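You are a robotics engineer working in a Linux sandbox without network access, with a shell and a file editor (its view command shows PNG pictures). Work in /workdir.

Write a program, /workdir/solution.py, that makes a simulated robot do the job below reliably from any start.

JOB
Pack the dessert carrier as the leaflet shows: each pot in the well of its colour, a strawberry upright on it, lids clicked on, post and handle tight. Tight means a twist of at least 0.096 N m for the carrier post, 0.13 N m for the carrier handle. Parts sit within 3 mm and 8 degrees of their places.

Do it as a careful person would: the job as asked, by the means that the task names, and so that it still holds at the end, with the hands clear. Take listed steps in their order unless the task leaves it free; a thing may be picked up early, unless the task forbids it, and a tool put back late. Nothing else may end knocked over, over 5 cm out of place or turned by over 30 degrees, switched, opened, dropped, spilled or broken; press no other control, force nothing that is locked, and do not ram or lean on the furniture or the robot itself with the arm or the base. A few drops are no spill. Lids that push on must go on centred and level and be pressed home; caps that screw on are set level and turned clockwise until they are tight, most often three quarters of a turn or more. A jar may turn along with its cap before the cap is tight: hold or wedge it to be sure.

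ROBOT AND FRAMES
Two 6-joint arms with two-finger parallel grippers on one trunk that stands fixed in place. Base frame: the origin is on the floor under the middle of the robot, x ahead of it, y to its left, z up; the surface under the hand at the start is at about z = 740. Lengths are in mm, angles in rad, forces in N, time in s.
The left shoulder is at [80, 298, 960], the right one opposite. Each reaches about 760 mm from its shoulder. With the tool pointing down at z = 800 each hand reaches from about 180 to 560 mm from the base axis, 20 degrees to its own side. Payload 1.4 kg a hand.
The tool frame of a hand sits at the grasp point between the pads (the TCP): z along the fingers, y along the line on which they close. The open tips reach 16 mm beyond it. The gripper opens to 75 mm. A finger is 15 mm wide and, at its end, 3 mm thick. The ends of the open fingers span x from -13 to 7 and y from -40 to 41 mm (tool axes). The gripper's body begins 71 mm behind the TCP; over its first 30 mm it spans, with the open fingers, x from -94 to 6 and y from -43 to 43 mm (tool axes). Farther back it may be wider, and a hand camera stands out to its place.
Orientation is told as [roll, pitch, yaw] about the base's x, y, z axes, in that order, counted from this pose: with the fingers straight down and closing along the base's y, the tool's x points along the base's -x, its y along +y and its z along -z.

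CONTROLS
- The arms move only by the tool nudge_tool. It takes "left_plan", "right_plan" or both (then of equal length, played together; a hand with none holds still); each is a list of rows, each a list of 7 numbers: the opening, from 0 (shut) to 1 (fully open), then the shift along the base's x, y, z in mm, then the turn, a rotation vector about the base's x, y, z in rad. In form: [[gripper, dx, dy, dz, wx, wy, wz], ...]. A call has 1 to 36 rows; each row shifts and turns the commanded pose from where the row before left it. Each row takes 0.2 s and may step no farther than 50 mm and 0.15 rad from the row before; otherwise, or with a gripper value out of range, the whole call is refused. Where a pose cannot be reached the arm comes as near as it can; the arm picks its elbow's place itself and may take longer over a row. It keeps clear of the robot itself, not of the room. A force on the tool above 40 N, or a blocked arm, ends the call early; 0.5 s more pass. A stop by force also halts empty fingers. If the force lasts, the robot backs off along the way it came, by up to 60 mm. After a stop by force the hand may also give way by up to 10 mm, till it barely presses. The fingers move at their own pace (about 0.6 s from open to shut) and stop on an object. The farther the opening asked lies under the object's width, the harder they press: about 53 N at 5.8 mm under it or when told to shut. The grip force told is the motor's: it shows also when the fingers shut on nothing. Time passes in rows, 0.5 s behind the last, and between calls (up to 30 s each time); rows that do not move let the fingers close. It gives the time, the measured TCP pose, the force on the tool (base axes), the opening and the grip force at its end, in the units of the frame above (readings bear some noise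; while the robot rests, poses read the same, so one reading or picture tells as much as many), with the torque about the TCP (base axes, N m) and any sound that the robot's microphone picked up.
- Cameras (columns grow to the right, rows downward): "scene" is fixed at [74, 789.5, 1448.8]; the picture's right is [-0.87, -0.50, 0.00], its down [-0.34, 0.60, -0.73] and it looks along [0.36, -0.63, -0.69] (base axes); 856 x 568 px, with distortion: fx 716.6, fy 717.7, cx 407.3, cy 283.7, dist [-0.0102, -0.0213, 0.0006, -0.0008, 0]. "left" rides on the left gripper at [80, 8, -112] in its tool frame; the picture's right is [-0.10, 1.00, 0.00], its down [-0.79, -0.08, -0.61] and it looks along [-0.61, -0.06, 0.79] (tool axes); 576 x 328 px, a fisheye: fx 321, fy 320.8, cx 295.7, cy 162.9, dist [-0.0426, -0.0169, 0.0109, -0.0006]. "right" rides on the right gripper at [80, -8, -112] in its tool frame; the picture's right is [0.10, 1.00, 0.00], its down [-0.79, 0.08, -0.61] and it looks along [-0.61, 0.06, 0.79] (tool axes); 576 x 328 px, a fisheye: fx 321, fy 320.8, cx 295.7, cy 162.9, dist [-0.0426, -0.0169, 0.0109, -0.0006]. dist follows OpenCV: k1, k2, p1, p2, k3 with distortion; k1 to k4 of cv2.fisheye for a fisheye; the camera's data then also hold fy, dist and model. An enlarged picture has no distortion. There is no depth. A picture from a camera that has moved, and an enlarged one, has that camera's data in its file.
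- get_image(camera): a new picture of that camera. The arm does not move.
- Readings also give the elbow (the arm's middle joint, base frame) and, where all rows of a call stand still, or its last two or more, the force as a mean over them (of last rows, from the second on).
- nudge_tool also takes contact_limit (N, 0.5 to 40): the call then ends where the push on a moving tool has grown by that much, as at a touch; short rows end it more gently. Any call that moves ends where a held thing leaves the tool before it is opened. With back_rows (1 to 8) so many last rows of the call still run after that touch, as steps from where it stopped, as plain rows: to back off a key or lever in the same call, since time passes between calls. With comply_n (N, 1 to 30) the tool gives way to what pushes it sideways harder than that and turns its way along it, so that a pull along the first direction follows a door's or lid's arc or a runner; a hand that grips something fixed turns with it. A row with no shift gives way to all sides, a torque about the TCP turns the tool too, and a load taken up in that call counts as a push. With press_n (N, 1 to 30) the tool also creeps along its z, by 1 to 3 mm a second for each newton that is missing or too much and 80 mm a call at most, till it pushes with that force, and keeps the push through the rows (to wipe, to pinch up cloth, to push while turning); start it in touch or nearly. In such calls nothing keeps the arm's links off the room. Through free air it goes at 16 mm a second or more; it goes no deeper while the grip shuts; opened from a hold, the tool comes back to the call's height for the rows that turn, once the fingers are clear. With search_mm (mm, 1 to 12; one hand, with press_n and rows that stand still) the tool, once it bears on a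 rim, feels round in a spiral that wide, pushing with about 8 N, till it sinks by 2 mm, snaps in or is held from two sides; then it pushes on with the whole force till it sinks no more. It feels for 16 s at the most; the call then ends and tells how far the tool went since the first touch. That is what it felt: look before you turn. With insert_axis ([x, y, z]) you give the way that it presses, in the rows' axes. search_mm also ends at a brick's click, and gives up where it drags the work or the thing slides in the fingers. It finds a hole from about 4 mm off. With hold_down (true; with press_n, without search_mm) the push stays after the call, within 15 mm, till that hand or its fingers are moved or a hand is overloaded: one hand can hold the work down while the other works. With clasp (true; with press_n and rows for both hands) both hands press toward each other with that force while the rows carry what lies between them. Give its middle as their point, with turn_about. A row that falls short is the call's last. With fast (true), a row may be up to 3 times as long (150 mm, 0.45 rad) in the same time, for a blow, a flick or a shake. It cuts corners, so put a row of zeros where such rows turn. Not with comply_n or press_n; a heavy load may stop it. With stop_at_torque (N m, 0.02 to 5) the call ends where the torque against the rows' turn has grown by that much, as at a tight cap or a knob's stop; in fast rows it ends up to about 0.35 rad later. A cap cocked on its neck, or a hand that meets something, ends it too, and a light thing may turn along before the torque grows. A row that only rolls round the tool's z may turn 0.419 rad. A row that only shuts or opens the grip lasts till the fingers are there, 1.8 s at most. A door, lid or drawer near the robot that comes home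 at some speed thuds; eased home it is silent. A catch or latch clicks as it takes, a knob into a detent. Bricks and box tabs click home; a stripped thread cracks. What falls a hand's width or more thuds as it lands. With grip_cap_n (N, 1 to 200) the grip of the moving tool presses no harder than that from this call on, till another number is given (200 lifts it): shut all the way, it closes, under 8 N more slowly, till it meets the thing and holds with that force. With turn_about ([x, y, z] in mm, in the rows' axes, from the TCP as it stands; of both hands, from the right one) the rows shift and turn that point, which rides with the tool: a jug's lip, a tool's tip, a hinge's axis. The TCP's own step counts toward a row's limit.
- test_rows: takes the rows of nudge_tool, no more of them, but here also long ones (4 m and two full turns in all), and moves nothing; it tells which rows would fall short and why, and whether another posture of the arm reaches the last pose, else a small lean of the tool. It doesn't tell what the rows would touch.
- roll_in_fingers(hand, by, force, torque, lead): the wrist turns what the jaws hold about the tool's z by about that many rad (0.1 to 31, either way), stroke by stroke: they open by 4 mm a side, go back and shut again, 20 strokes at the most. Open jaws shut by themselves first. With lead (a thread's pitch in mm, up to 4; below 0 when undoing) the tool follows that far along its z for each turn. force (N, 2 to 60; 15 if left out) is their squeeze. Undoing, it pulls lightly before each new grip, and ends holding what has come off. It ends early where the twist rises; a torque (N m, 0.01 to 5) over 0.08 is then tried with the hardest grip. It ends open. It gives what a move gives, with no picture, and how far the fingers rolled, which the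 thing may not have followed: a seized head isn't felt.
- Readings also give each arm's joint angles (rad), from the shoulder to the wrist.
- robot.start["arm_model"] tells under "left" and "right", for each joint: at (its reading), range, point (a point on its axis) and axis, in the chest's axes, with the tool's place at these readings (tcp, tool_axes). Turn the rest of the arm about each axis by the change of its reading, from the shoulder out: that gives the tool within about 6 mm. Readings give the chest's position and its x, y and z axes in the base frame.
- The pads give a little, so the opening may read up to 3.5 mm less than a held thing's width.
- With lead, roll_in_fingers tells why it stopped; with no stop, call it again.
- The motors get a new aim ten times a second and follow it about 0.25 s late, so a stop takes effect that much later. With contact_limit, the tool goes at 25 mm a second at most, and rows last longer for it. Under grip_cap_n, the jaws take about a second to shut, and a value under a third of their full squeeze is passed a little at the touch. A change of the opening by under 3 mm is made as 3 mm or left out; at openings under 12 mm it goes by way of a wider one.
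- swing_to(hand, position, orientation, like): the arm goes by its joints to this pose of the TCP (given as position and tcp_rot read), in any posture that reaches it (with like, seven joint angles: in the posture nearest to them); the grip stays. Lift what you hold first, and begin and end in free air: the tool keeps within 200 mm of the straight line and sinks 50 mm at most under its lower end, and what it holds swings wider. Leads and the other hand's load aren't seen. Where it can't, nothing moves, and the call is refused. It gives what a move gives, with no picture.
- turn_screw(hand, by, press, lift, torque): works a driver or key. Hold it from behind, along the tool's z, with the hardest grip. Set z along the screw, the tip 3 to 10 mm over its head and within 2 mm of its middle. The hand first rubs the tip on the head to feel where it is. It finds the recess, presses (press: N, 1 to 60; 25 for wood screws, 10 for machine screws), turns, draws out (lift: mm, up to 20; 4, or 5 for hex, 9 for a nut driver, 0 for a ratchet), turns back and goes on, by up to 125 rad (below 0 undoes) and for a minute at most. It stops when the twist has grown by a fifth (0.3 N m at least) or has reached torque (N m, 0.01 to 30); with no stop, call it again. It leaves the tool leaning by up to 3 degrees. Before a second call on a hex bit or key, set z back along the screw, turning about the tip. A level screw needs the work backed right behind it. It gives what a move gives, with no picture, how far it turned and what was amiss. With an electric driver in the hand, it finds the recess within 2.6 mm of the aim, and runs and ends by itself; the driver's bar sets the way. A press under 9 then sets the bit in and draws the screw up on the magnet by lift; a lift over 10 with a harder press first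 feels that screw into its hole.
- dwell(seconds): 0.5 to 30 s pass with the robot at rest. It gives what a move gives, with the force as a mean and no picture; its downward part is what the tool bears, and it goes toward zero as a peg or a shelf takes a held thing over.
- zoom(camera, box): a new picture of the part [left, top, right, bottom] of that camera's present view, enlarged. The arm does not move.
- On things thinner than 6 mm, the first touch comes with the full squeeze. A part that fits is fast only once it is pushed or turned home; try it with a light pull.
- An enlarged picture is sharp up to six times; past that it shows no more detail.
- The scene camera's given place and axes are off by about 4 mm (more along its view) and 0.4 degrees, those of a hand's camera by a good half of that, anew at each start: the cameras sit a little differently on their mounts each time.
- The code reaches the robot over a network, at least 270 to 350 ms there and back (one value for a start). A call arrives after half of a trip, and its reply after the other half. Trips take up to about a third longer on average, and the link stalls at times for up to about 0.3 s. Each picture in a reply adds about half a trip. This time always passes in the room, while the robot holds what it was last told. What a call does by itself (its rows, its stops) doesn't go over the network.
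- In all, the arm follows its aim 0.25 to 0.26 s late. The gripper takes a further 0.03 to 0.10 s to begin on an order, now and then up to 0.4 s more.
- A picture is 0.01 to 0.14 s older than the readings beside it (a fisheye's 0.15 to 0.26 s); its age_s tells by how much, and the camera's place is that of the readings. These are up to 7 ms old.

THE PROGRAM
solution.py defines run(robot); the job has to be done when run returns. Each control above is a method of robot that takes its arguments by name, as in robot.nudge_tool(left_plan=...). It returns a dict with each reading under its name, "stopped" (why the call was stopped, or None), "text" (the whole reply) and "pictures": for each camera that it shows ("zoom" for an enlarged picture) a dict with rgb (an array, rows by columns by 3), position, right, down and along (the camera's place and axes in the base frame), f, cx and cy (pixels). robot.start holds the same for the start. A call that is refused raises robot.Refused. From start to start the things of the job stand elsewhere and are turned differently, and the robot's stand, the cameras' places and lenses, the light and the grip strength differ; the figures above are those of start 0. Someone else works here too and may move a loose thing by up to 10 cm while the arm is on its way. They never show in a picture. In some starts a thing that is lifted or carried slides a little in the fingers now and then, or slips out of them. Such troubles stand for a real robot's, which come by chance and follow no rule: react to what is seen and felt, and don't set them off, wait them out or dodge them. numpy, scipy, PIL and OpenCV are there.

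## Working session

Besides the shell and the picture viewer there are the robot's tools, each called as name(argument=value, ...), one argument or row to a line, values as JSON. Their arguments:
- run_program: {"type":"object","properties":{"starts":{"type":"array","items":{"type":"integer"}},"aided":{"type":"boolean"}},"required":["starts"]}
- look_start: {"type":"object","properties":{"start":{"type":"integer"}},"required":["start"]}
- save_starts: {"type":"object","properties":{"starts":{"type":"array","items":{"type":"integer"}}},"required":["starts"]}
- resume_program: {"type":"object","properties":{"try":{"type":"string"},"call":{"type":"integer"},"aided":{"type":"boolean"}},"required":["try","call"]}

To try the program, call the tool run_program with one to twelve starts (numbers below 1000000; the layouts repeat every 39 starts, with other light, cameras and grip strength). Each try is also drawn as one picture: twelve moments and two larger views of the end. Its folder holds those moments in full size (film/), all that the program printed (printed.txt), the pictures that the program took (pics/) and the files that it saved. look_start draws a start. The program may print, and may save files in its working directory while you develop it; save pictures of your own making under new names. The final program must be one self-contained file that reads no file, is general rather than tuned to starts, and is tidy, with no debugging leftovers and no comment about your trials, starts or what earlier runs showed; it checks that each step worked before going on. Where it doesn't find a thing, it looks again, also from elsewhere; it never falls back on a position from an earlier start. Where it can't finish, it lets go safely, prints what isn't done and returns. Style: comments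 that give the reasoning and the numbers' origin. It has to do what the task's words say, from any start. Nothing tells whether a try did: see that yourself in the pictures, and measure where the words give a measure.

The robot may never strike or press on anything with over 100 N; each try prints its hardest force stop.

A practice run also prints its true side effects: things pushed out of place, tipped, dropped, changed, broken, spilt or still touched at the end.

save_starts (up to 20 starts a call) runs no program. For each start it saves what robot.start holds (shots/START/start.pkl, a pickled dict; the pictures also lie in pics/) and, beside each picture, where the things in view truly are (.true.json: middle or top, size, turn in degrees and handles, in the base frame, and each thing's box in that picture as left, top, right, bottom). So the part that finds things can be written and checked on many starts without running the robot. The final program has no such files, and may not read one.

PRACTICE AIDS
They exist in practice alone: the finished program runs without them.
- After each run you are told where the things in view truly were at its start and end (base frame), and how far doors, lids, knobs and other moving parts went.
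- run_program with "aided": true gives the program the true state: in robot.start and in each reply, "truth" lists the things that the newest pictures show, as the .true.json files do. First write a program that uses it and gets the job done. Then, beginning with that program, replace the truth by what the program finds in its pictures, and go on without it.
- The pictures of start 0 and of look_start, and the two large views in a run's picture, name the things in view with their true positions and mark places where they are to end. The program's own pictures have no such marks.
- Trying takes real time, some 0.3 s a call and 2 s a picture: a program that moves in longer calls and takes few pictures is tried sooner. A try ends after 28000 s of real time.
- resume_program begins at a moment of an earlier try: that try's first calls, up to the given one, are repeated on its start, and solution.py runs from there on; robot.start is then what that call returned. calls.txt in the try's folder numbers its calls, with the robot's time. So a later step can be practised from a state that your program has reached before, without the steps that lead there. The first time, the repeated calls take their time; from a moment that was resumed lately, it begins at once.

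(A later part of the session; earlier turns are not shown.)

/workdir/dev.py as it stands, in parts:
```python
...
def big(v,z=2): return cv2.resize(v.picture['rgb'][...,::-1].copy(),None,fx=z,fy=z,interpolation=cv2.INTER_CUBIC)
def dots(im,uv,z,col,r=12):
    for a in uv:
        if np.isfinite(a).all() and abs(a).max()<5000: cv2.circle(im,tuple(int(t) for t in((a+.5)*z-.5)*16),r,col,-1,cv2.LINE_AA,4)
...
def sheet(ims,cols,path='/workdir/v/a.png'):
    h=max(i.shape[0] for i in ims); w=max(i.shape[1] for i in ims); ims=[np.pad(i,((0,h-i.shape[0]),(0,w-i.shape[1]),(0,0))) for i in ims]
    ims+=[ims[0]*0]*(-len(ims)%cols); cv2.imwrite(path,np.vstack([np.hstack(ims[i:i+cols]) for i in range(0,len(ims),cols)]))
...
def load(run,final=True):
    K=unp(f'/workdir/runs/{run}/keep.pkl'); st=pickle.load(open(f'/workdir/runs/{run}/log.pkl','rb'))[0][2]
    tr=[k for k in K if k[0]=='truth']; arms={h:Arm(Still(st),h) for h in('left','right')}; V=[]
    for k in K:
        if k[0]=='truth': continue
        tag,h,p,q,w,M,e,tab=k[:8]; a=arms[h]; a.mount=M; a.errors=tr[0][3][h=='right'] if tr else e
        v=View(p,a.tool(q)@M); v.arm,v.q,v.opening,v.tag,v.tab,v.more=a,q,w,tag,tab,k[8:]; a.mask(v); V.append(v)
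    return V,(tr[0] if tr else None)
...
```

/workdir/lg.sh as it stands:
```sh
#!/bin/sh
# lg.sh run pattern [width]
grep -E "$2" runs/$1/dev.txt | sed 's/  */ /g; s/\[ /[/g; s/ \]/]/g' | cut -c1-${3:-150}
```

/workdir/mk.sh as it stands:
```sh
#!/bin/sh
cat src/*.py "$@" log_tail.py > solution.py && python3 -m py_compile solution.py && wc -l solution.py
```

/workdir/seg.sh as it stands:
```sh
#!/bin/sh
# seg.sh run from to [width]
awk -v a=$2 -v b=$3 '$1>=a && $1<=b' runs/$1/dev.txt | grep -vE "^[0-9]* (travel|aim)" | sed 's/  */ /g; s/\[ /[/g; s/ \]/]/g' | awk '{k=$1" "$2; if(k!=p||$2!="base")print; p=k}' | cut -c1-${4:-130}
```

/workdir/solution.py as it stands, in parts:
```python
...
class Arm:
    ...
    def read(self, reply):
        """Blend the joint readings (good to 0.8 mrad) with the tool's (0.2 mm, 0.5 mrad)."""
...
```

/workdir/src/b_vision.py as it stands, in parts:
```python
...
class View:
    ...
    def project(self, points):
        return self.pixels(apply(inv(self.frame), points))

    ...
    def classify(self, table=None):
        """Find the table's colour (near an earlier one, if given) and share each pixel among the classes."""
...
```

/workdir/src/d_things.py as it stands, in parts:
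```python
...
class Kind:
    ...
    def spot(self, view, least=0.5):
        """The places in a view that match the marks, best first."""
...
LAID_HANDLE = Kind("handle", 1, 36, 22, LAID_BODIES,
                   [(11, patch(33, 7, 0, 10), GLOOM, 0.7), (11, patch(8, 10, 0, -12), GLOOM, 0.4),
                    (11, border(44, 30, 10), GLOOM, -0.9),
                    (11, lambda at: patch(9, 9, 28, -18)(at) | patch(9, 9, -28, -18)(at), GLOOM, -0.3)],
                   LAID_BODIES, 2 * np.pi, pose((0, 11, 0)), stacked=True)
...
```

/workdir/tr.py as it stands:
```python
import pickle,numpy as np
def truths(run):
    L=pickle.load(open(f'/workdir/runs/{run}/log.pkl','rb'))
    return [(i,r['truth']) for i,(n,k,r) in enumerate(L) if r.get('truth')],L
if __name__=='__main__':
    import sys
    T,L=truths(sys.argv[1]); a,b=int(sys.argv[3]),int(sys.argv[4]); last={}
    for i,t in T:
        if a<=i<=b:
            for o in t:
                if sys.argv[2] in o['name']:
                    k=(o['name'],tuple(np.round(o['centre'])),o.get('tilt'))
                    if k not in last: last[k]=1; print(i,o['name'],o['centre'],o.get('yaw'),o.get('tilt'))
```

```bash
cd /workdir && cat modes.py | head -70; cat log_tail.py; for r in runs/030_start{4,7,11,16,18,34}; do awk '/CKPT (tighten the post|tighten the handle)/{printf "%d ", s; s=0} /CKPT (clear the ground|put the keeper)/{s=0} $2=="turn"{gsub(/[\[\]]/," "); x=$10; if(x<0)x=-x; s+=x} END{print ""}' $r/dev.txt; done
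```

```text
import dv,sys
M=eval(sys.argv[1]); T=int(sys.argv[2]) if len(sys.argv)>2 else 2; R=sys.argv[3] if len(sys.argv)>3 else ''
open('/workdir/ex12.py','w').write(f'''

TRIES={T}; RESUME='/workdir/runs/{R}'
MODES={[(dv.start(s)['right_position']+dv.start(s)['left_position'],m) for s,m in M.items()]!r}
def dev_steps(W,S):
    p=np.r_[W.robot.start.get('right_position',[0]*3),W.robot.start.get('left_position',[0]*3)]; mode=next((m for q,m in MODES if norm(p-q)<8),'all')
    if hasattr(W,'dev_last'): S=S[[n for n,_ in S].index(W.dev_last)+1:]; mode=MODES[0][1] if MODES else 'all'
    if mode=='tip':
        def tip():
            t=min(W.loose(BERRY),key=lambda t:norm(t.frame[:2,3]-(299,314))); a=W.arms[0]; W.use(a); a.opening=39
            for yaw in YAWS[::4]:
                for lean in (0.26,-0.3):
                    g=W.hovering(a,t.frame@grasp(GRIPS[BERRY],yaw,lean))
                    if W.roomy(a,g,15): W.travel(a,g); keep('tip',a.look(),t.frame)
        return [S[0],('tip',tip)]
    if mode=='grip':
        def around_it(kind):
            t=min(W.loose(kind),key=lambda t:abs(norm(t.frame[:2,3]-W.arms[int(t.frame[1,3]<0)].root[:2])-370)); a=W.arms[int(t.frame[1,3]<0)]
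            sh=grasps(GRIPS[kind],YAWS); c=W.rate_pick(a,t,t.frame@sh)+LEAN_COSTS[:,None]; g=sh[np.unravel_index(c.argmin(),c.shape)]
            GRIPS[kind]=GRIPS[kind]._replace(force=1); W.take(a,t,g); a.held=None; return a,a.width
        def row(a,w,n=1,**k):
            for j in range(1):
                r=W.robot.nudge_tool(**{{a.name+'_plan':[[w/75,0,0,.1*(-1)**i,0,0,0] for i in range(2*n)] if n else [[w/75,0,0,0,0,0,0]]}},**k); a.read(r)
            return f"{{a.width}}/{{a.squeeze}}"
        def wait(a): a.read(W.robot.dwell(seconds=.5)); return f"{{a.width}}/{{a.squeeze}}"
        def done(a,kind): a.grip(GRIPS[kind].opening); W.move(a,backed(a.tool(),60),16)
        def pos():
            a,w=around_it(BERRY); say('EXP pos',w); o=w+.6
            for rep in range(22):
                row(a,o+5,0,grip_cap_n=200); r=row(a,o,0); f=a.squeeze; say('E pos',round(o,1),r,row(a,o,1) if f>1.2 else '')
                o+=np.clip((f-2.4)/2.3,-.6,.6)
            done(a,BERRY)
        def cap(kind,c,n):
            a,w=around_it(kind); say('EXP cap',kind.name,w)
            for rep in range(n):
                row(a,w+9+rep%5*.7,0,grip_cap_n=200); say('E cap',kind.name[:3],c,row(a,0,0,grip_cap_n=c),row(a,0,1))
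            done(a,kind)
        return [S[0],('e1',pos),('e2',lambda:cap(BERRY,1,20)),('e3',lambda:cap(LID,2,8)),S[-1]]
    if mode[:4]=='drop':
        rng=np.random.default_rng(int(abs(p).sum()*10)); P=list(POTS.values()); rng.shuffle(P); D=[]
        def drop(kind,onbase):
            a=W.fetch(kind); t=a.held; g=raised(a.tool(),40)
            if onbase: g=g.copy(); g[:3,3]=W.base.frame[:3,3]+[*rng.uniform(-60,60,2),g[2,3]-TABLE+25]; g=W.put_poses(t,upright(*g[:2,3],TABLE+100)); g=g[a.room(a.solve(g)).argmax()]
            g=nudged(g,np.r_[0,0,0,rng.uniform(.25,.5)*heading(rng.uniform(0,7))])
            if a.room(a.solve(g))<0: g=raised(a.tool(),40)
            W.travel(a,g); a.held=None; a.opening=OPEN; to=(W.base.frame[:3,3]-g[:3,3])*[1,1,0]; to=to/norm(to)*50
            a.glide(a.line(a.tool(),shifted(a.tool(),to+UP*10))) or a.grip(OPEN); D.append(kind); W.move(a,a.above(a.tool(),960),30)
        def views():
            W.robot.dwell(seconds=10); T={{}}
            for a in W.arms:
                for pl in LOOKOUTS:
                    keep('again',*W.scan(a,[pl]))
                    for t in LOG.L[-1][2].get('truth') or []: T[(t['name'],tuple(t['centre']))]=t
            W.dev_truth=list(T.values())
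        def close():
            for t in W.dev_truth:
                if t.get('tilt',0)>5 and 'handle' not in t['name']:
                    c=np.array(t['centre']); a=min(W.arms,key=lambda a:norm(a.root[:2]-c[:2])); W.use(a); say('FALLEN',t['name'],t['centre'],t['tilt'],t['yaw'])
                    for turn in(-1.2,0,1.2):
                        g=W.eyeing(a,c,turn,1010,0.3)
                        if g is not None: W.travel(a,g); keep('close '+t['name'],a.look(),t)
        kinds=[POST,PACK,P[0],P[1],BERRY,BERRY,LID,LID]; on=rng.permutation(8)<2
        if mode=='drop1': on[:]=0; on[0]=1
        def safe(f,*a):
            def g():
                try: f(*a)
                except Trouble as e: say('TROUBLE',e); [setattr(a,'held',None) for a in W.arms]
            return g


import pickle as _pk, time as _tm, traceback as _tb
np.set_printoptions(linewidth=200,suppress=True,precision=2)
class _Log:
    def __init__(s,r): s._r=r; s.start=r.start; s.Refused=r.Refused; s.L=[('start',{},r.start)]; s.f=open('dev.txt','w'); s.k=open('keep.pkl','wb')
    def __getattr__(s,n):
        f=getattr(s._r,n)
        def g(**k):
            r=f(**k); s.L.append((n,k,{a:b for a,b in r.items() if a not in('pictures','text')}))
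            if r.get('stopped'): s.say('STOPPED',n,r['stopped'])
            if r.get('heard'): s.say('SOUND',r['heard'])
            if 'short by' in r.get('text',''): s.say('SHORT',r['text'][r['text'].index('short by')-90:][:120])
            return r
        return g
    def say(s,*a): print(len(s.L)-1,*a,file=s.f,flush=True)
DEG=np.array([1,1,1,57.3,57.3,57.3])
def keep(tag,v,*more): _pk.dump((f'{len(LOG.L)-1} '+tag,v.arm.name,v.picture,v.q,v.opening,v.arm.mount.copy(),v.arm.errors.copy(),v.arm.table,*more),LOG.k)
_run=run
def run(robot):
    global say,KEEP,LOG
    L=LOG=_Log(robot); say=L.say; KEEP=[]; t=_tm.time()
    if RESUME.endswith('.pkl'):
        def init(s,r):
            s.__dict__.update(restore(RESUME).__dict__)
            for t in s.sighted+s.packed: t.inspected=False
            for a in s.arms: a.motors=getattr(a,'motors',a.q); a.snapped=False; a.aimed=getattr(a,'aimed',a.forward(a.command))
        Packer.__init__=init
    try: _run(L)
    except Exception: say(_tb.format_exc()); print(_tb.format_exc()[-700:])
    finally:
        _pk.dump(L.L,open('log.pkl','wb')); L.k.close(); print('real',round(_tm.time()-t),'cpu',round(_tm.process_time()),'calls',len(L.L),'MB',__import__('resource').getrusage(0).ru_maxrss//1024)

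import copyreg as _cr, os as _os
class _P(_pk.Pickler):
    def persistent_id(s,o):
        if o is LOG: return ('robot',)
        if isinstance(o,Kind) and o.upright is not o: return ('tilted',_KINDS.index(o.upright),round(np.degrees(np.arccos(o.lying[2,2].clip(-1,1)))))
        if isinstance(o,Kind): return ('kind',_KINDS.index(o))
        if isinstance(o,type) and o.__name__ in globals() and globals()[o.__name__] is o and o.__module__==Kind.__module__: return ('cls',o.__name__)
        if isinstance(o,View): return ('none',)
class _U(_pk.Unpickler):
    def persistent_load(s,p): return {'tilted':lambda:tilted(_KINDS[p[1]],p[2]),'robot':lambda:LOG,'kind':lambda:_KINDS[p[1]],'cls':lambda:globals()[p[1]],'none':lambda:None}[p[0]]()
_KINDS=[BASE,POST,PACK,*POTS.values(),BERRY,LID,DISC,LAID_HANDLE,HANDLE]+[k for k in list(globals().values()) if isinstance(k,Kind)]
def checkpoint(W,tag):
    say('CKPT',tag,LOG.L[-1][2].get('t')); W.dev_last=tag
    with open(f'ck_{len(LOG.L)-1}.pkl','wb') as f: _P(f).dump(W)
def restore(path): return _U(open(path,'rb')).load()
1428 1351 
1443 1448 
1447 1461 
1435 1345 
1445 1453 
1444 1456 
```

```bash
cd /workdir && python3 modes.py "{}" 5 && ./mk.sh ex12.py && python3 -c "
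import ast;s=open('solution.py').read();ast.parse(s);print(len(s.splitlines()))
import solution"
```

```text
2562 solution.py
2562
```

run_program(
  starts=[14,21,1,5,34,195,198,207,208,212],
  aided=true,
)

```text
start 14: the program ran to its end; ended at 2013 s after 946 calls; force stops 0; side effects: none; picture: runs/031_start14/film.png
truly, at the start (base frame, mm): carrier base middle [445.0, 58.0, 754.0], turned -92.0 degrees; strawberry fluff pot middle [263.0, 131.0, 770.0], turned -97.0 degrees; small strawberry middle [452.0, 486.0, 755.0], turned 110.0 degrees; lemon fluff pot middle [287.0, 525.0, 770.0], turned 33.0 degrees; small strawberry middle [418.0, 366.0, 755.0], turned -80.0 degrees; chocolate fluff pot middle [609.0, 248.0, 770.0], turned 44.0 degrees; small strawberry middle [594.0, 380.0, 755.0], turned 118.0 degrees; blueberry fluff pot middle [520.0, 416.0, 770.0], turned -26.0 degrees; small strawberry middle [247.0, 34.0, 755.0], turned 40.0 degrees; cool pack middle [443.0, 287.0, 774.0], turned -146.0 degrees; keeper disc middle [504.0, -178.0, 749.0], turned -90.0 degrees; dome lid middle [295.0, -450.0, 759.0], turned -118.0 degrees; dome lid middle [608.0, -362.0, 759.0], turned -152.0 degrees; dome lid middle [253.0, -118.0, 759.0], turned -93.0 degrees; dome lid middle [389.0, -460.0, 759.0], turned 3.0 degrees; carrier post middle [294.0, -320.0, 808.0], turned -90.0 degrees
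truly, at the end (base frame, mm): carrier base middle [445.0, 58.0, 754.0], turned -92.0 degrees; strawberry fluff pot middle [398.0, 107.0, 785.0], turned -69.0 degrees; small strawberry middle [399.0, 105.0, 822.0], turned 47.0 degrees; lemon fluff pot middle [396.0, 12.0, 785.0], turned 22.0 degrees; small strawberry middle [397.0, 12.0, 822.0], turned -126.0 degrees; chocolate fluff pot middle [490.0, 10.0, 785.0], turned 12.0 degrees; small strawberry middle [491.0, 8.0, 822.0], turned 110.0 degrees; blueberry fluff pot middle [493.0, 103.0, 785.0], turned -167.0 degrees; small strawberry middle [491.0, 103.0, 822.0], turned -3.0 degrees; cool pack middle [444.0, 58.0, 789.0], turned -177.0 degrees; keeper disc middle [445.0, 57.0, 855.0], turned -65.0 degrees; dome lid middle [490.0, 10.0, 826.0], turned 19.0 degrees; dome lid middle [493.0, 103.0, 826.0], turned -94.0 degrees; dome lid middle [398.0, 107.0, 826.0], turned -61.0 degrees; dome lid middle [396.0, 12.0, 826.0], turned 72.0 degrees; carrier handle middle [445.0, 58.0, 886.0], turned 30.0 degrees
The carrier is packed.
real 2190 cpu 96 calls 947 MB 272

start 21: the program ran to its end; ended at 2815 s after 1283 calls; force stops 0; side effects: none; picture: runs/031_start21/film.png
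truly, at the start (base frame, mm): carrier base middle [466.0, 91.0, 754.0], turned 3.0 degrees; strawberry fluff pot middle [503.0, 384.0, 770.0], turned -93.0 degrees; small strawberry middle [245.0, 557.0, 755.0], turned 123.0 degrees; lemon fluff pot middle [403.0, 302.0, 770.0], turned 154.0 degrees; small strawberry middle [372.0, 227.0, 755.0], turned -91.0 degrees; chocolate fluff pot middle [222.0, 165.0, 770.0], turned -170.0 degrees; small strawberry middle [599.0, 405.0, 755.0], turned -177.0 degrees; blueberry fluff pot middle [523.0, 518.0, 770.0], turned 74.0 degrees; small strawberry middle [402.0, 441.0, 755.0], turned 62.0 degrees; cool pack middle [367.0, 584.0, 774.0], turned 141.0 degrees; keeper disc middle [505.0, -154.0, 749.0], turned -92.0 degrees; dome lid middle [285.0, -70.0, 759.0], turned -95.0 degrees; dome lid middle [321.0, -191.0, 759.0], turned -87.0 degrees; dome lid middle [544.0, -325.0, 759.0], turned 162.0 degrees; dome lid middle [282.0, 40.0, 759.0], turned -133.0 degrees; carrier post middle [246.0, -297.0, 808.0], turned -88.0 degrees
truly, at the end (base frame, mm): carrier base middle [416.0, 43.0, 754.0], turned 3.0 degrees; strawberry fluff pot middle [371.0, -7.0, 785.0], turned -60.0 degrees; small strawberry middle [371.0, -7.0, 822.0], turned 111.0 degrees; lemon fluff pot middle [465.0, -1.0, 785.0], turned 149.0 degrees; small strawberry middle [465.0, -1.0, 822.0], turned 5.0 degrees; chocolate fluff pot middle [460.0, 94.0, 785.0], turned -107.0 degrees; blueberry fluff pot middle [366.0, 88.0, 785.0], turned 7.0 degrees; small strawberry middle [365.0, 87.0, 822.0], turned -6.0 degrees; cool pack middle [415.0, 44.0, 789.0], turned 64.0 degrees; keeper disc middle [415.0, 42.0, 855.0], turned -38.0 degrees;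 dome lid middle [366.0, 88.0, 826.0], turned -32.0 degrees; dome lid middle [465.0, -1.0, 826.0], turned -3.0 degrees; dome lid middle [371.0, -7.0, 826.0], turned -154.0 degrees; dome lid middle [460.0, 94.0, 826.0], turned -100.0 degrees; carrier post middle [416.0, 43.0, 816.0], turned -13.0 degrees; carrier handle middle [190.0, -232.0, 751.0], turned -96.0 degrees
T 409 the strawberry is not well in its place
T 778 no handle is to be seen
T 905 no handle is to be seen
T 1031 no handle is to be seen
T 1157 no handle is to be seen
T 1283 no handle is to be seen
Stopped because no handle is to be seen. Not done: put the handle on; tighten the handle; draw the hands back.
real 2636 cpu 217 calls 1284 MB 362

start 1: the program ran to its end; ended at 1713 s after 777 calls; force stops 0; side effects: none; picture: runs/031_start1/film.png
truly, at the start (base frame, mm): carrier base middle [363.0, 88.0, 754.0], turned -88.0 degrees; strawberry fluff pot middle [248.0, 574.0, 770.0], turned -8.0 degrees; small strawberry middle [389.0, 510.0, 755.0], turned -51.0 degrees; lemon fluff pot middle [524.0, 298.0, 770.0], turned 71.0 degrees; small strawberry middle [347.0, 458.0, 755.0], turned 175.0 degrees; chocolate fluff pot middle [410.0, 253.0, 770.0], turned -18.0 degrees; small strawberry middle [350.0, 345.0, 755.0], turned 62.0 degrees; blueberry fluff pot middle [529.0, 105.0, 770.0], turned 41.0 degrees; small strawberry middle [210.0, 177.0, 755.0], turned 49.0 degrees; cool pack middle [462.0, 442.0, 774.0], turned 11.0 degrees; keeper disc middle [497.0, -133.0, 749.0], turned -91.0 degrees; dome lid middle [241.0, -150.0, 759.0], turned -69.0 degrees; dome lid middle [240.0, -378.0, 759.0], turned 10.0 degrees; dome lid middle [356.0, -84.0, 759.0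], turned -95.0 degrees; dome lid middle [200.0, 89.0, 759.0], turned -36.0 degrees; carrier post middle [244.0, -271.0, 808.0], turned -89.0 degrees
truly, at the end (base frame, mm): carrier base middle [363.0, 88.0, 754.0], turned -89.0 degrees; strawberry fluff pot middle [314.0, 135.0, 785.0], turned -116.0 degrees; lemon fluff pot middle [316.0, 41.0, 785.0], turned 104.0 degrees; small strawberry middle [316.0, 42.0, 822.0], turned 118.0 degrees; chocolate fluff pot middle [410.0, 42.0, 785.0], turned -27.0 degrees; small strawberry middle [314.0, 134.0, 822.0], turned 16.0 degrees; blueberry fluff pot middle [409.0, 137.0, 785.0], turned -58.0 degrees; small strawberry middle [410.0, 42.0, 822.0], turned 72.0 degrees; cool pack middle [362.0, 88.0, 789.0], turned -47.0 degrees; keeper disc middle [362.0, 88.0, 855.0], turned -62.0 degrees; dome lid middle [409.0, 137.0, 826.0], turned -78.0 degrees; dome lid middle [410.0, 42.0, 826.0], turned -158.0 degrees; dome lid middle [316.0, 41.0, 826.0], turned -84.0 degrees; dome lid middle [314.0, 135.0, 826.0], turned -74.0 degrees; carrier handle middle [363.0, 88.0, 886.0], turned 58.0 degrees; fruit slate middle [244.0, 375.0, 743.0], turned -90.0 degrees
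The carrier is packed.
real 1830 cpu 92 calls 778 MB 278

start 5: the program ran to its end; ended at 3667 s after 1631 calls; force stops 0; side effects: none; picture: runs/031_start5/film.png
truly, at the start (base frame, mm): carrier base middle [443.0, 56.0, 754.0], turned -149.0 degrees; strawberry fluff pot middle [251.0, 124.0, 770.0], turned -115.0 degrees; small strawberry middle [483.0, 381.0, 755.0], turned 88.0 degrees; lemon fluff pot middle [365.0, 304.0, 770.0], turned -156.0 degrees; small strawberry middle [182.0, 99.0, 755.0], turned -2.0 degrees; chocolate fluff pot middle [638.0, 262.0, 770.0], turned 120.0 degrees; small strawberry middle [378.0, 395.0, 755.0], turned 27.0 degrees; blueberry fluff pot middle [297.0, 549.0, 770.0], turned -140.0 degrees; small strawberry middle [299.0, 314.0, 750.0], turned -93.0 degrees; cool pack middle [482.0, 453.0, 774.0], turned -54.0 degrees; keeper disc middle [471.0, -181.0, 749.0], turned -96.0 degrees; dome lid middle [347.0, -418.0, 759.0], turned -135.0 degrees; dome lid middle [213.0, -234.0, 759.0], turned -94.0 degrees; dome lid middle [242.0, 34.0, 759.0], turned 176.0 degrees; dome lid middle [253.0, -139.0, 759.0], turned -108.0 degrees; carrier post middle [244.0, -324.0, 808.0], turned -90.0 degrees
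truly, at the end (base frame, mm): carrier base middle [443.0, 56.0, 754.0], turned -149.0 degrees; strawberry fluff pot middle [459.0, 121.0, 785.0], turned -154.0 degrees; small strawberry middle [378.0, 73.0, 822.0], turned -10.0 degrees; lemon fluff pot middle [378.0, 72.0, 785.0], turned -163.0 degrees; small strawberry middle [506.0, 39.0, 822.0], turned 75.0 degrees; chocolate fluff pot middle [426.0, -9.0, 785.0], turned 160.0 degrees; small strawberry middle [460.0, 120.0, 822.0], turned -86.0 degrees; blueberry fluff pot middle [507.0, 40.0, 785.0], turned 121.0 degrees; small strawberry middle [196.0, 628.0, 750.0], turned 50.0 degrees; cool pack middle [442.0, 56.0, 789.0], turned -103.0 degrees; keeper disc middle [471.0, -181.0, 749.0], turned -96.0 degrees; dome lid middle [347.0, -418.0, 759.0], turned -135.0 degrees; dome lid middle [213.0, -234.0, 759.0], turned -94.0 degrees; dome lid middle [242.0, 34.0, 759.0], turned 176.0 degrees; dome lid middle [253.0, -139.0, 759.0], turned -108.0 degrees; carrier post middle [443.0, 56.0, 816.0], turned -48.0 degrees
T 516 the fallen strawberry could not be stood up
T 769 the fallen strawberry could not be stood up
T 981 the fallen strawberry could not be stood up
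T 1201 the fallen strawberry could not be stood up
T 1413 the fallen strawberry could not be stood up
T 1630 the fallen strawberry could not be stood up
Stopped because the fallen strawberry could not be stood up. Not done: put a strawberry on the brown pot; click a lid onto the yellow pot; click a lid onto the pink pot; click a lid onto the purple pot; click a lid onto the brown pot; put the keeper disc on; put the handle on; tighten the handle; draw the hands back.
real 3157 cpu 507 calls 1632 MB 396

start 34: the program ran to its end; ended at 2917 s after 1344 calls; force stops 0; side effects: fc berry3 broken; picture: runs/031_start34/film.png
truly, at the start (base frame, mm): carrier base middle [451.0, -24.0, 754.0], turned -88.0 degrees; strawberry fluff pot middle [485.0, 182.0, 770.0], turned 34.0 degrees; small strawberry middle [445.0, 444.0, 755.0], turned -154.0 degrees; lemon fluff pot middle [665.0, 252.0, 770.0], turned -74.0 degrees; small strawberry middle [239.0, 310.0, 761.0], turned 150.0 degrees; chocolate fluff pot middle [516.0, 297.0, 770.0], turned 73.0 degrees; small strawberry middle [387.0, 405.0, 755.0], turned 104.0 degrees; blueberry fluff pot middle [601.0, 15.0, 770.0], turned 176.0 degrees; small strawberry middle [394.0, 133.0, 755.0], turned -45.0 degrees; cool pack middle [305.0, 468.0, 774.0], turned 130.0 degrees; keeper disc middle [527.0, -253.0, 749.0], turned -93.0 degrees; dome lid middle [268.0, -42.0, 759.0], turned 132.0 degrees; dome lid middle [286.0, -263.0, 759.0], turned -26.0 degrees; dome lid middle [391.0, -182.0, 759.0], turned -88.0 degrees; dome lid middle [385.0, -286.0, 759.0], turned -92.0 degrees; carrier post middle [416.0, -438.0, 808.0], turned -74.0 degrees
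truly, at the end (base frame, mm): carrier base middle [400.0, 3.0, 754.0], turned -88.0 degrees; strawberry fluff pot middle [351.0, 49.0, 785.0], turned 16.0 degrees; small strawberry middle [356.0, -47.0, 822.0], turned 163.0 degrees; lemon fluff pot middle [354.0, -45.0, 785.0], turned -43.0 degrees; small strawberry middle [444.0, 50.0, 822.0], turned 161.0 degrees; chocolate fluff pot middle [449.0, -42.0, 785.0], turned 55.0 degrees; small strawberry middle [350.0, 49.0, 822.0], turned 45.0 degrees; blueberry fluff pot middle [445.0, 51.0, 785.0], turned 77.0 degrees; small strawberry middle [452.0, -42.0, 822.0], turned 10.0 degrees; cool pack middle [400.0, 3.0, 789.0], turned 62.0 degrees; keeper disc middle [400.0, 3.0, 855.0], turned -53.0 degrees; dome lid middle [449.0, -42.0, 826.0], turned 85.0 degrees; dome lid middle [445.0, 51.0, 826.0], turned -83.0 degrees; dome lid middle [351.0, 49.0, 826.0], turned -124.0 degrees; dome lid middle [354.0, -45.0, 826.0], turned -51.0 degrees; carrier handle middle [400.0, 3.0, 886.0], turned 81.0 degrees
T 365 the strawberry is not well in its place
T 480 the strawberry is not well in its place
T 547 the left arm can't go that way
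T 637 the strawberry is not well in its place
T 729 the left arm can't go that way
The carrier is packed.
real 2784 cpu 195 calls 1345 MB 366

start 195: the program ran to its end; ended at 2651 s after 1176 calls; force stops 0; side effects: none; picture: runs/031_start195/film.png
truly, at the start (base frame, mm): carrier base middle [488.0, 64.0, 754.0], turned -92.0 degrees; strawberry fluff pot middle [663.0, 312.0, 770.0], turned -180.0 degrees; small strawberry middle [439.0, 270.0, 755.0], turned -127.0 degrees; lemon fluff pot middle [571.0, 352.0, 770.0], turned -135.0 degrees; small strawberry middle [432.0, 215.0, 755.0], turned -5.0 degrees; chocolate fluff pot middle [645.0, 6.0, 770.0], turned 83.0 degrees; small strawberry middle [565.0, 448.0, 755.0], turned -69.0 degrees; blueberry fluff pot middle [357.0, 500.0, 770.0], turned -40.0 degrees; small strawberry middle [318.0, 46.0, 755.0], turned -50.0 degrees; cool pack middle [485.0, 478.0, 774.0], turned 92.0 degrees; keeper disc middle [699.0, -265.0, 749.0], turned -178.0 degrees; dome lid middle [324.0, -103.0, 759.0], turned -53.0 degrees; dome lid middle [561.0, -159.0, 759.0], turned -169.0 degrees; dome lid middle [437.0, -160.0, 759.0], turned 138.0 degrees; dome lid middle [329.0, -231.0, 759.0], turned -142.0 degrees; carrier post middle [338.0, -329.0, 808.0], turned -96.0 degrees
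truly, at the end (base frame, mm): carrier base middle [440.0, 30.0, 754.0], turned -91.0 degrees; strawberry fluff pot middle [394.0, 79.0, 785.0], turned 146.0 degrees; small strawberry middle [700.0, 130.0, 751.0], turned -136.0 degrees; lemon fluff pot middle [392.0, -17.0, 785.0], turned -104.0 degrees; small strawberry middle [392.0, -16.0, 822.0], turned -9.0 degrees; chocolate fluff pot middle [485.0, -18.0, 785.0], turned 34.0 degrees; small strawberry middle [487.0, 76.0, 822.0], turned 147.0 degrees; blueberry fluff pot middle [488.0, 75.0, 785.0], turned -61.0 degrees; small strawberry middle [394.0, 78.0, 822.0], turned -50.0 degrees; cool pack middle [439.0, 30.0, 789.0], turned 42.0 degrees; keeper disc middle [699.0, -265.0, 749.0], turned -178.0 degrees; dome lid middle [324.0, -103.0, 759.0], turned -53.0 degrees; dome lid middle [561.0, -159.0, 759.0], turned -169.0 degrees; dome lid middle [437.0, -160.0, 759.0], turned 138.0 degrees; dome lid middle [329.0, -231.0, 759.0], turned -142.0 degrees; carrier post middle [440.0, 30.0, 816.0], turned 12.0 degrees
T 313 the yellow pot does not go all the way down
T 321 the yellow pot does not go all the way down
T 508 the brown pot does not go into its place
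T 569 the brown pot does not go into its place
T 654 the left arm did not get to its goal
T 805 the strawberry is not well in its place
T 912 the fallen strawberry could not be stood up
T 978 the fallen strawberry could not be stood up
T 1044 the fallen strawberry could not be stood up
T 1110 the fallen strawberry could not be stood up
T 1176 the fallen strawberry could not be stood up
Stopped because the fallen strawberry could not be stood up. Not done: put a strawberry on the brown pot; click a lid onto the yellow pot; click a lid onto the pink pot; click a lid onto the purple pot; click a lid onto the brown pot; put the keeper disc on; put the handle on; tighten the handle; draw the hands back.
real 2470 cpu 326 calls 1177 MB 315

start 198: the program ran to its end; ended at 2043 s after 923 calls; force stops 0; side effects: none; picture: runs/031_start198/film.png
truly, at the start (base frame, mm): carrier base middle [500.0, 105.0, 754.0], turned -64.0 degrees; strawberry fluff pot middle [319.0, 210.0, 770.0], turned -65.0 degrees; small strawberry middle [463.0, 410.0, 755.0], turned 5.0 degrees; lemon fluff pot middle [586.0, 415.0, 770.0], turned -20.0 degrees; small strawberry middle [298.0, 142.0, 755.0], turned -14.0 degrees; chocolate fluff pot middle [484.0, 312.0, 770.0], turned -15.0 degrees; small strawberry middle [299.0, 565.0, 755.0], turned -97.0 degrees; blueberry fluff pot middle [601.0, 311.0, 770.0], turned -80.0 degrees; small strawberry middle [329.0, 476.0, 761.0], turned 24.0 degrees; cool pack middle [462.0, 529.0, 774.0], turned -80.0 degrees; keeper disc middle [566.0, -146.0, 749.0], turned -91.0 degrees; dome lid middle [292.0, 31.0, 759.0], turned 142.0 degrees; dome lid middle [237.0, -63.0, 759.0], turned 92.0 degrees; dome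 lid middle [526.0, -312.0, 759.0], turned 47.0 degrees; dome lid middle [381.0, -112.0, 759.0], turned -122.0 degrees; carrier post middle [294.0, -270.0, 808.0], turned -90.0 degrees
truly, at the end (base frame, mm): carrier base middle [437.0, 59.0, 754.0], turned -65.0 degrees; strawberry fluff pot middle [374.0, 82.0, 785.0], turned -60.0 degrees; small strawberry middle [416.0, -3.0, 822.0], turned -14.0 degrees; lemon fluff pot middle [414.0, -4.0, 785.0], turned 25.0 degrees; chocolate fluff pot middle [499.0, 37.0, 785.0], turned -70.0 degrees; small strawberry middle [376.0, 81.0, 822.0], turned -169.0 degrees; cool pack middle [436.0, 59.0, 789.0], turned -145.0 degrees; keeper disc middle [437.0, 58.0, 855.0], turned -69.0 degrees; dome lid middle [499.0, 37.0, 826.0], turned 117.0 degrees; dome lid middle [414.0, -4.0, 826.0], turned 111.0 degrees; dome lid middle [374.0, 82.0, 826.0], turned -98.0 degrees; carrier handle middle [437.0, 59.0, 886.0], turned 180.0 degrees; fruit slate middle [306.0, 381.0, 743.0], turned -99.0 degrees; drying board middle [364.0, -270.0, 750.0], turned -90.0 degrees
The carrier is packed.
real 2248 cpu 96 calls 924 MB 271

start 207: the program ran to its end; ended at 2602 s after 1147 calls; force stops 0; side effects: none; picture: runs/031_start207/film.png
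truly, at the start (base frame, mm): carrier base middle [524.0, 50.0, 754.0], turned -90.0 degrees; strawberry fluff pot middle [557.0, 399.0, 770.0], turned 21.0 degrees; small strawberry middle [548.0, 313.0, 755.0], turned -127.0 degrees; lemon fluff pot middle [484.0, 534.0, 770.0], turned 90.0 degrees; small strawberry middle [382.0, 325.0, 761.0], turned -175.0 degrees; chocolate fluff pot middle [693.0, 203.0, 770.0], turned -179.0 degrees; small strawberry middle [728.0, 282.0, 755.0], turned -24.0 degrees; blueberry fluff pot middle [597.0, 212.0, 770.0], turned -150.0 degrees; small strawberry middle [346.0, 145.0, 755.0], turned 52.0 degrees; cool pack middle [628.0, 492.0, 774.0], turned -52.0 degrees; keeper disc middle [592.0, -167.0, 749.0], turned 107.0 degrees; dome lid middle [476.0, -452.0, 759.0], turned 85.0 degrees; dome lid middle [433.0, -104.0, 759.0], turned 86.0 degrees; dome lid middle [371.0, -13.0, 759.0], turned 6.0 degrees; dome lid middle [418.0, -204.0, 759.0], turned -8.0 degrees; carrier post middle [394.0, -320.0, 808.0], turned -90.0 degrees
truly, at the end (base frame, mm): carrier base middle [403.0, -1.0, 754.0], turned -90.0 degrees; strawberry fluff pot middle [356.0, 47.0, 785.0], turned -36.0 degrees; small strawberry middle [357.0, -47.0, 822.0], turned -108.0 degrees; lemon fluff pot middle [355.0, -48.0, 785.0], turned 99.0 degrees; chocolate fluff pot middle [449.0, -49.0, 785.0], turned -175.0 degrees; small strawberry middle [448.0, -49.0, 822.0], turned -43.0 degrees; cool pack middle [402.0, -1.0, 789.0], turned -124.0 degrees; keeper disc middle [402.0, -1.0, 855.0], turned 124.0 degrees; dome lid middle [355.0, -48.0, 826.0], turned 145.0 degrees; dome lid middle [449.0, -49.0, 826.0], turned -176.0 degrees; dome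 lid middle [356.0, 47.0, 826.0], turned -55.0 degrees; carrier handle middle [403.0, -1.0, 886.0], turned -1.0 degrees; fruit slate middle [420.0, 324.0, 743.0], turned -79.0 degrees; drying board middle [464.0, -320.0, 750.0], turned -90.0 degrees
T 65 the left arm did not get to its goal
T 127 the lid could not be picked up
T 170 the right arm did not get to its goal
T 488 the brown pot does not go all the way down
T 706 the right arm did not get to its goal
The carrier is packed.
real 2569 cpu 164 calls 1148 MB 310

start 208: the program ran to its end; ended at 2021 s after 900 calls; force stops 0; side effects: none; picture: runs/031_start208/film.png
truly, at the start (base frame, mm): carrier base middle [493.0, 71.0, 754.0], turned -86.0 degrees; strawberry fluff pot middle [394.0, 274.0, 770.0], turned -129.0 degrees; small strawberry middle [339.0, 132.0, 755.0], turned -58.0 degrees; lemon fluff pot middle [407.0, 396.0, 770.0], turned -103.0 degrees; small strawberry middle [274.0, 118.0, 755.0], turned -78.0 degrees; chocolate fluff pot middle [635.0, 265.0, 770.0], turned 24.0 degrees; small strawberry middle [329.0, 539.0, 755.0], turned 136.0 degrees; blueberry fluff pot middle [534.0, 384.0, 770.0], turned 10.0 degrees; small strawberry middle [360.0, -1.0, 755.0], turned -167.0 degrees; cool pack middle [487.0, 253.0, 774.0], turned 144.0 degrees; keeper disc middle [550.0, -178.0, 749.0], turned -98.0 degrees; dome lid middle [347.0, -93.0, 759.0], turned -78.0 degrees; dome lid middle [281.0, -189.0, 759.0], turned -37.0 degrees; dome lid middle [272.0, 40.0, 759.0], turned 38.0 degrees; dome lid middle [403.0, -200.0, 759.0], turned 101.0 degrees; carrier post middle [365.0, -373.0, 808.0], turned -79.0 degrees
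truly, at the end (base frame, mm): carrier base middle [435.0, 91.0, 754.0], turned -95.0 degrees; strawberry fluff pot middle [393.0, 142.0, 785.0], turned -174.0 degrees; lemon fluff pot middle [385.0, 48.0, 785.0], turned -89.0 degrees; small strawberry middle [489.0, 132.0, 822.0], turned -62.0 degrees; chocolate fluff pot middle [479.0, 40.0, 785.0], turned -40.0 degrees; small strawberry middle [394.0, 142.0, 822.0], turned 46.0 degrees; blueberry fluff pot middle [487.0, 134.0, 785.0], turned -134.0 degrees; small strawberry middle [481.0, 40.0, 822.0], turned -94.0 degrees; cool pack middle [436.0, 91.0, 789.0], turned 109.0 degrees; keeper disc middle [436.0, 91.0, 855.0], turned -71.0 degrees; dome lid middle [393.0, 142.0, 826.0], turned -73.0 degrees; dome lid middle [487.0, 134.0, 826.0], turned -83.0 degrees; dome lid middle [479.0, 40.0, 826.0], turned -8.0 degrees; dome lid middle [385.0, 48.0, 826.0], turned 113.0 degrees; carrier handle middle [435.0, 91.0, 890.0], turned 60.0 degrees; drying board middle [434.0, -360.0, 750.0], turned -79.0 degrees
T 480 the strawberry is not well in its place
T 798 the right arm can't go that way
T 800 the right arm can't go that way
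T 833 the carrier base is not where it was
T 866 the carrier base is not where it was
T 899 the carrier base is not where it was
Stopped because the carrier base is not where it was. Not done: tighten the handle; draw the hands back.
real 1972 cpu 148 calls 901 MB 341

start 212: the program ran to its end; ended at 3095 s after 1462 calls; force stops 1, the hardest at 40 N; side effects: none; picture: runs/031_start212/film.png
truly, at the start (base frame, mm): carrier base middle [513.0, -55.0, 754.0], turned -102.0 degrees; strawberry fluff pot middle [500.0, 211.0, 770.0], turned -38.0 degrees; small strawberry middle [627.0, 365.0, 755.0], turned -103.0 degrees; lemon fluff pot middle [686.0, 62.0, 770.0], turned -87.0 degrees; small strawberry middle [361.0, 52.0, 755.0], turned -43.0 degrees; chocolate fluff pot middle [680.0, -46.0, 770.0], turned 151.0 degrees; small strawberry middle [539.0, 127.0, 755.0], turned 22.0 degrees; blueberry fluff pot middle [647.0, 141.0, 770.0], turned -85.0 degrees; small strawberry middle [360.0, -28.0, 755.0], turned 107.0 degrees; cool pack middle [537.0, 343.0, 774.0], turned 159.0 degrees; keeper disc middle [669.0, -293.0, 749.0], turned -86.0 degrees; dome lid middle [374.0, -226.0, 759.0], turned -151.0 degrees; dome lid middle [335.0, -105.0, 759.0], turned -164.0 degrees; dome lid middle [483.0, -223.0, 759.0], turned -77.0 degrees; dome lid middle [402.0, -341.0, 759.0], turned -15.0 degrees; carrier post middle [386.0, -444.0, 808.0], turned -108.0 degrees
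truly, at the end (base frame, mm): carrier base middle [417.0, -9.0, 754.0], turned -102.0 degrees; strawberry fluff pot middle [380.0, 48.0, 785.0], turned -70.0 degrees; small strawberry middle [453.0, -64.0, 822.0], turned -12.0 degrees; lemon fluff pot middle [360.0, -45.0, 785.0], turned -1.0 degrees; small strawberry middle [382.0, 48.0, 822.0], turned -50.0 degrees; chocolate fluff pot middle [453.0, -64.0, 785.0], turned -106.0 degrees; small strawberry middle [361.0, -46.0, 822.0], turned -137.0 degrees; cool pack middle [416.0, -8.0, 789.0], turned 116.0 degrees; keeper disc middle [417.0, -9.0, 855.0], turned -68.0 degrees; dome lid middle [472.0, 29.0, 826.0], turned -104.0 degrees; dome lid middle [380.0, 48.0, 826.0], turned -157.0 degrees; dome lid middle [360.0, -45.0, 826.0], turned -49.0 degrees; dome lid middle [453.0, -64.0, 826.0], turned 82.0 degrees; carrier handle middle [417.0, -9.0, 886.0], turned -64.0 degrees; drying board middle [453.0, -465.0, 750.0], turned -108.0 degrees; fruit slate middle [394.0, 225.0, 743.0], turned -90.0 degrees
T 451 the brown pot does not go all the way down
T 459 the brown pot does not go all the way down
T 517 the brown pot does not go all the way down
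T 619 the strawberry is not well in its place
T 868 the left arm can't go that way
T 916 the strawberry is not well in its place
The carrier is packed.
real 2997 cpu 172 calls 1463 MB 331
```

```bash
cd /workdir; ./lg.sh 031_start21 " world " 700; python3 tr.py 031_start21 handle 0 1300; ./seg.sh 031_start21 655 790 130 | grep -vE " base " | head -30
```

```text
48 world [('cool', 363, 585, 739, 2.5), ('yell', 401, 303, 739, 2.5), ('pink', 501, 385, 739, 2.5), ('stra', 399, 443, 740, 2.5), ('stra', 239, 559, 740, 2.5), ('stra', 594, 407, 740, 2.5), ('stra', 367, 227, 740, 2.5), ('purp', 520, 520, 739, 2.0), ('lid', 317, -192, 739, 2.5), ('lid', 281, -71, 739, 2.5), ('keep', 503, -154, 740, 2.5), ('brow', 217, 167, 739, 2.5), ('lid', 277, 39, 740, 2.5), ('post', 241, -297, 748, 2.5), ('lid', 541, -327, 740, 2.5)] [463.22 91.41]
18 carrier handle [190.0, -232.0, 751.0] -96.0 93
655 lower [-0.29 0.28 -0.93 0.69 0.95 -0.18] [0.35 0.28 3.48]
658 press 6 [0.01 0.34 -1.62 0.77 0.96 -0.21] [-1.31 1.27 6.31] 50.3 False
659 press 9 [0.08 0.1 -1.63 0.72 0.97 -0.22] [-0.69 0.88 9.21] 50.3 False
660 SOUND snap
660 press 12 [0.1 0.34 -2.59 0.9 1.13 -0.21] [-0.85 1.11 12.35] 50.3 True
664 CHECK lid 0.95 90 [-0.31 0.38 0.34 -0.01 -0.01 -0.]
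664 CKPT click a lid onto the purple pot None
664 plan lid [277.91 39.92 740.04] 1.7 0 0.13 23
666 hover lid [0.75 -0.43 0.21 -0. -0. -0.]
668 near 0.87 83 [-0.14 0.22 0.85 0.01 -0.01 0.]
672 pinch 49.2 4.4
672 grip lid 49.2 4.4 -0.3 [-0.38 -0.26 -1.39 0.21 0.18 -0.09]
673 put -0.3 3
675 held lid 0.67 54 [0.1 0.18 0.63 -0.06 0.18 0.01] 0
682 dip [0. 0.] [-1.25 1.49 -0.17 0.64 0.67 -0.03] [-0.86 0.51 2.08]
683 lower [-1.18 1.36 -0.14 0.61 0.66 -0.02] [-0.92 0.69 1.02]
686 press 6 [-0.98 0.98 -0.5 0.58 0.62 -0.1] [-0.55 0.67 6.71] 50.3 False
687 press 9 [-1.02 1.01 -0.94 0.59 0.63 -0.1] [0.24 0.05 10.69] 50.3 False
688 SOUND snap
688 press 12 [-0.65 0.79 -2.11 0.67 0.79 -0.07] [-1.26 0.85 13.64] 50.3 True
692 CHECK lid 0.97 91 [-0.31 0.37 -0.32 0.07 -0.02 -0.]
692 CKPT click a lid onto the brown pot None
693 put 0.3 4
695 plan keeper disc [503.06 -154.31 740.51] 0.3 1 0.26 35
697 hover keeper disc [-2.12 -0.05 0.98 -0.01 -0.05 -0.]
699 near 0.85 79 [-0.67 -0.35 -0.11 -0.02 -0.04 0.]
704 grip keeper disc 30.7 36.4 0.9 [1.12 0.43 -1.15 0.64 -0.52 0.02]
705 put 0.2 5
707 held keeper disc 0.9 73 [0.39 0.06 -0.37 0.08 -0.42 -0.03] 0
714 dip [0. 0.] [-0.96 -0.88 17.69 -1.26 1.22 0.05] [-0.25 0.12 -0.25]
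```

```bash
cd /workdir && cat > t_c11.py <<'E'
exec(open('dev.py').read())
V,tr=load('031_start21')
S=[v for v in V if 'survey' in v.tag]; P=np.array([190,-232,751.])
ims=[]
for v in S:
    uv=v.project(P)
    if 0<uv[0]<576 and 0<uv[1]<328:
        v.classify(v.tab); sp=LAID_HANDLE.spot(v,0.3); print(v.tag,v.arm.name,v.frame[:3,3],uv,[(round(s,2),f[:2,3].round()) for s,f in sp])
        im=big(v,1.3); dots(im,[uv],1.3,(0,0,255),40); ims.append(im)
sheet(ims[:6],2)
E
python3 t_c11.py; grep -c . runs/030_start21/dev.txt; ./lg.sh 030_start21 " world " 900;  ./lg.sh 026_start21 " world |handle" 900 | head -5
```

```text
48 survey left [ 164.81  298.61 1131.17] [ 2.11 71.08] [(0.86, array([245., 300.])), (0.86, array([245., 448.]))]
48 survey left [ 181.4   185.87 1129.49] [132.1  172.55] [(0.83, array([ 116., -506.])), (0.68, array([879., 288.]))]
48 survey left [ 246.09  319.02 1130.33] [240.13 262.44] [(1.06, array([ 169., -226.])), (0.81, array([119.,  56.]))]
48 survey right [ 251.09 -322.79 1135.93] [339.37  31.42] [(0.67, array([100., -95.])), (0.66, array([217., 162.]))]
48 survey left [ 463.24  321.25 1050.14] [184.31 206.56] [(0.91, array([230., 162.])), (0.7, array([108.,  34.]))]
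48 survey left [ 320.03  162.7  1077.86] [20.53 61.26] [(0.96, array([ 173., -230.])), (0.92, array([ 123., -186.]))]
1260
48 world [('cool', 362, 585, 739, 2.5), ('yell', 400, 304, 739, 2.5), ('pink', 500, 386, 739, 2.5), ('stra', 399, 444, 740, 2.5), ('stra', 239, 560, 740, 2.5), ('stra', 595, 408, 740, 2.5), ('stra', 368, 228, 740, 2.5), ('stra', 710, 519, 740, 2.0), ('purp', 519, 520, 739, 2.0), ('lid', 317, -192, 739, 2.5), ('lid', 282, -71, 739, 2.5), ('keep', 504, -154, 740, 2.5), ('brow', 217, 166, 739, 2.5), ('lid', 278, 39, 739, 2.5), ('post', 241, -297, 747, 2.5), ('lid', 542, -327, 740, 2.5)] [463.58 91.7]
48 world [('cool', 362, 585, 739, 2.5), ('yell', 400, 304, 739, 2.5), ('pink', 500, 386, 739, 2.5), ('stra', 399, 444, 740, 2.5), ('stra', 239, 559, 740, 2.5), ('stra', 594, 408, 740, 2.5), ('stra', 368, 228, 740, 2.5), ('purp', 519, 520, 739, 2.0), ('stra', 708, 518, 740, 1.0), ('lid', 317, -192, 739, 2.5), ('lid', 281, -70, 739, 2.5), ('keep', 503, -154, 740, 2.5), ('brow', 217, 167, 739, 2.5), ('lid', 278, 40, 740, 2.5), ('post', 241, -297, 747, 2.5), ('lid', 542, -327, 740, 2.5), ('pink', 473, 332, 739, 1.0)] [463.35 91.96]
1041 TROUBLE the handle could not be picked up
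1487 TROUBLE the handle could not be picked up
1933 TROUBLE the handle could not be picked up
1933 CKPT put the handle on None
```

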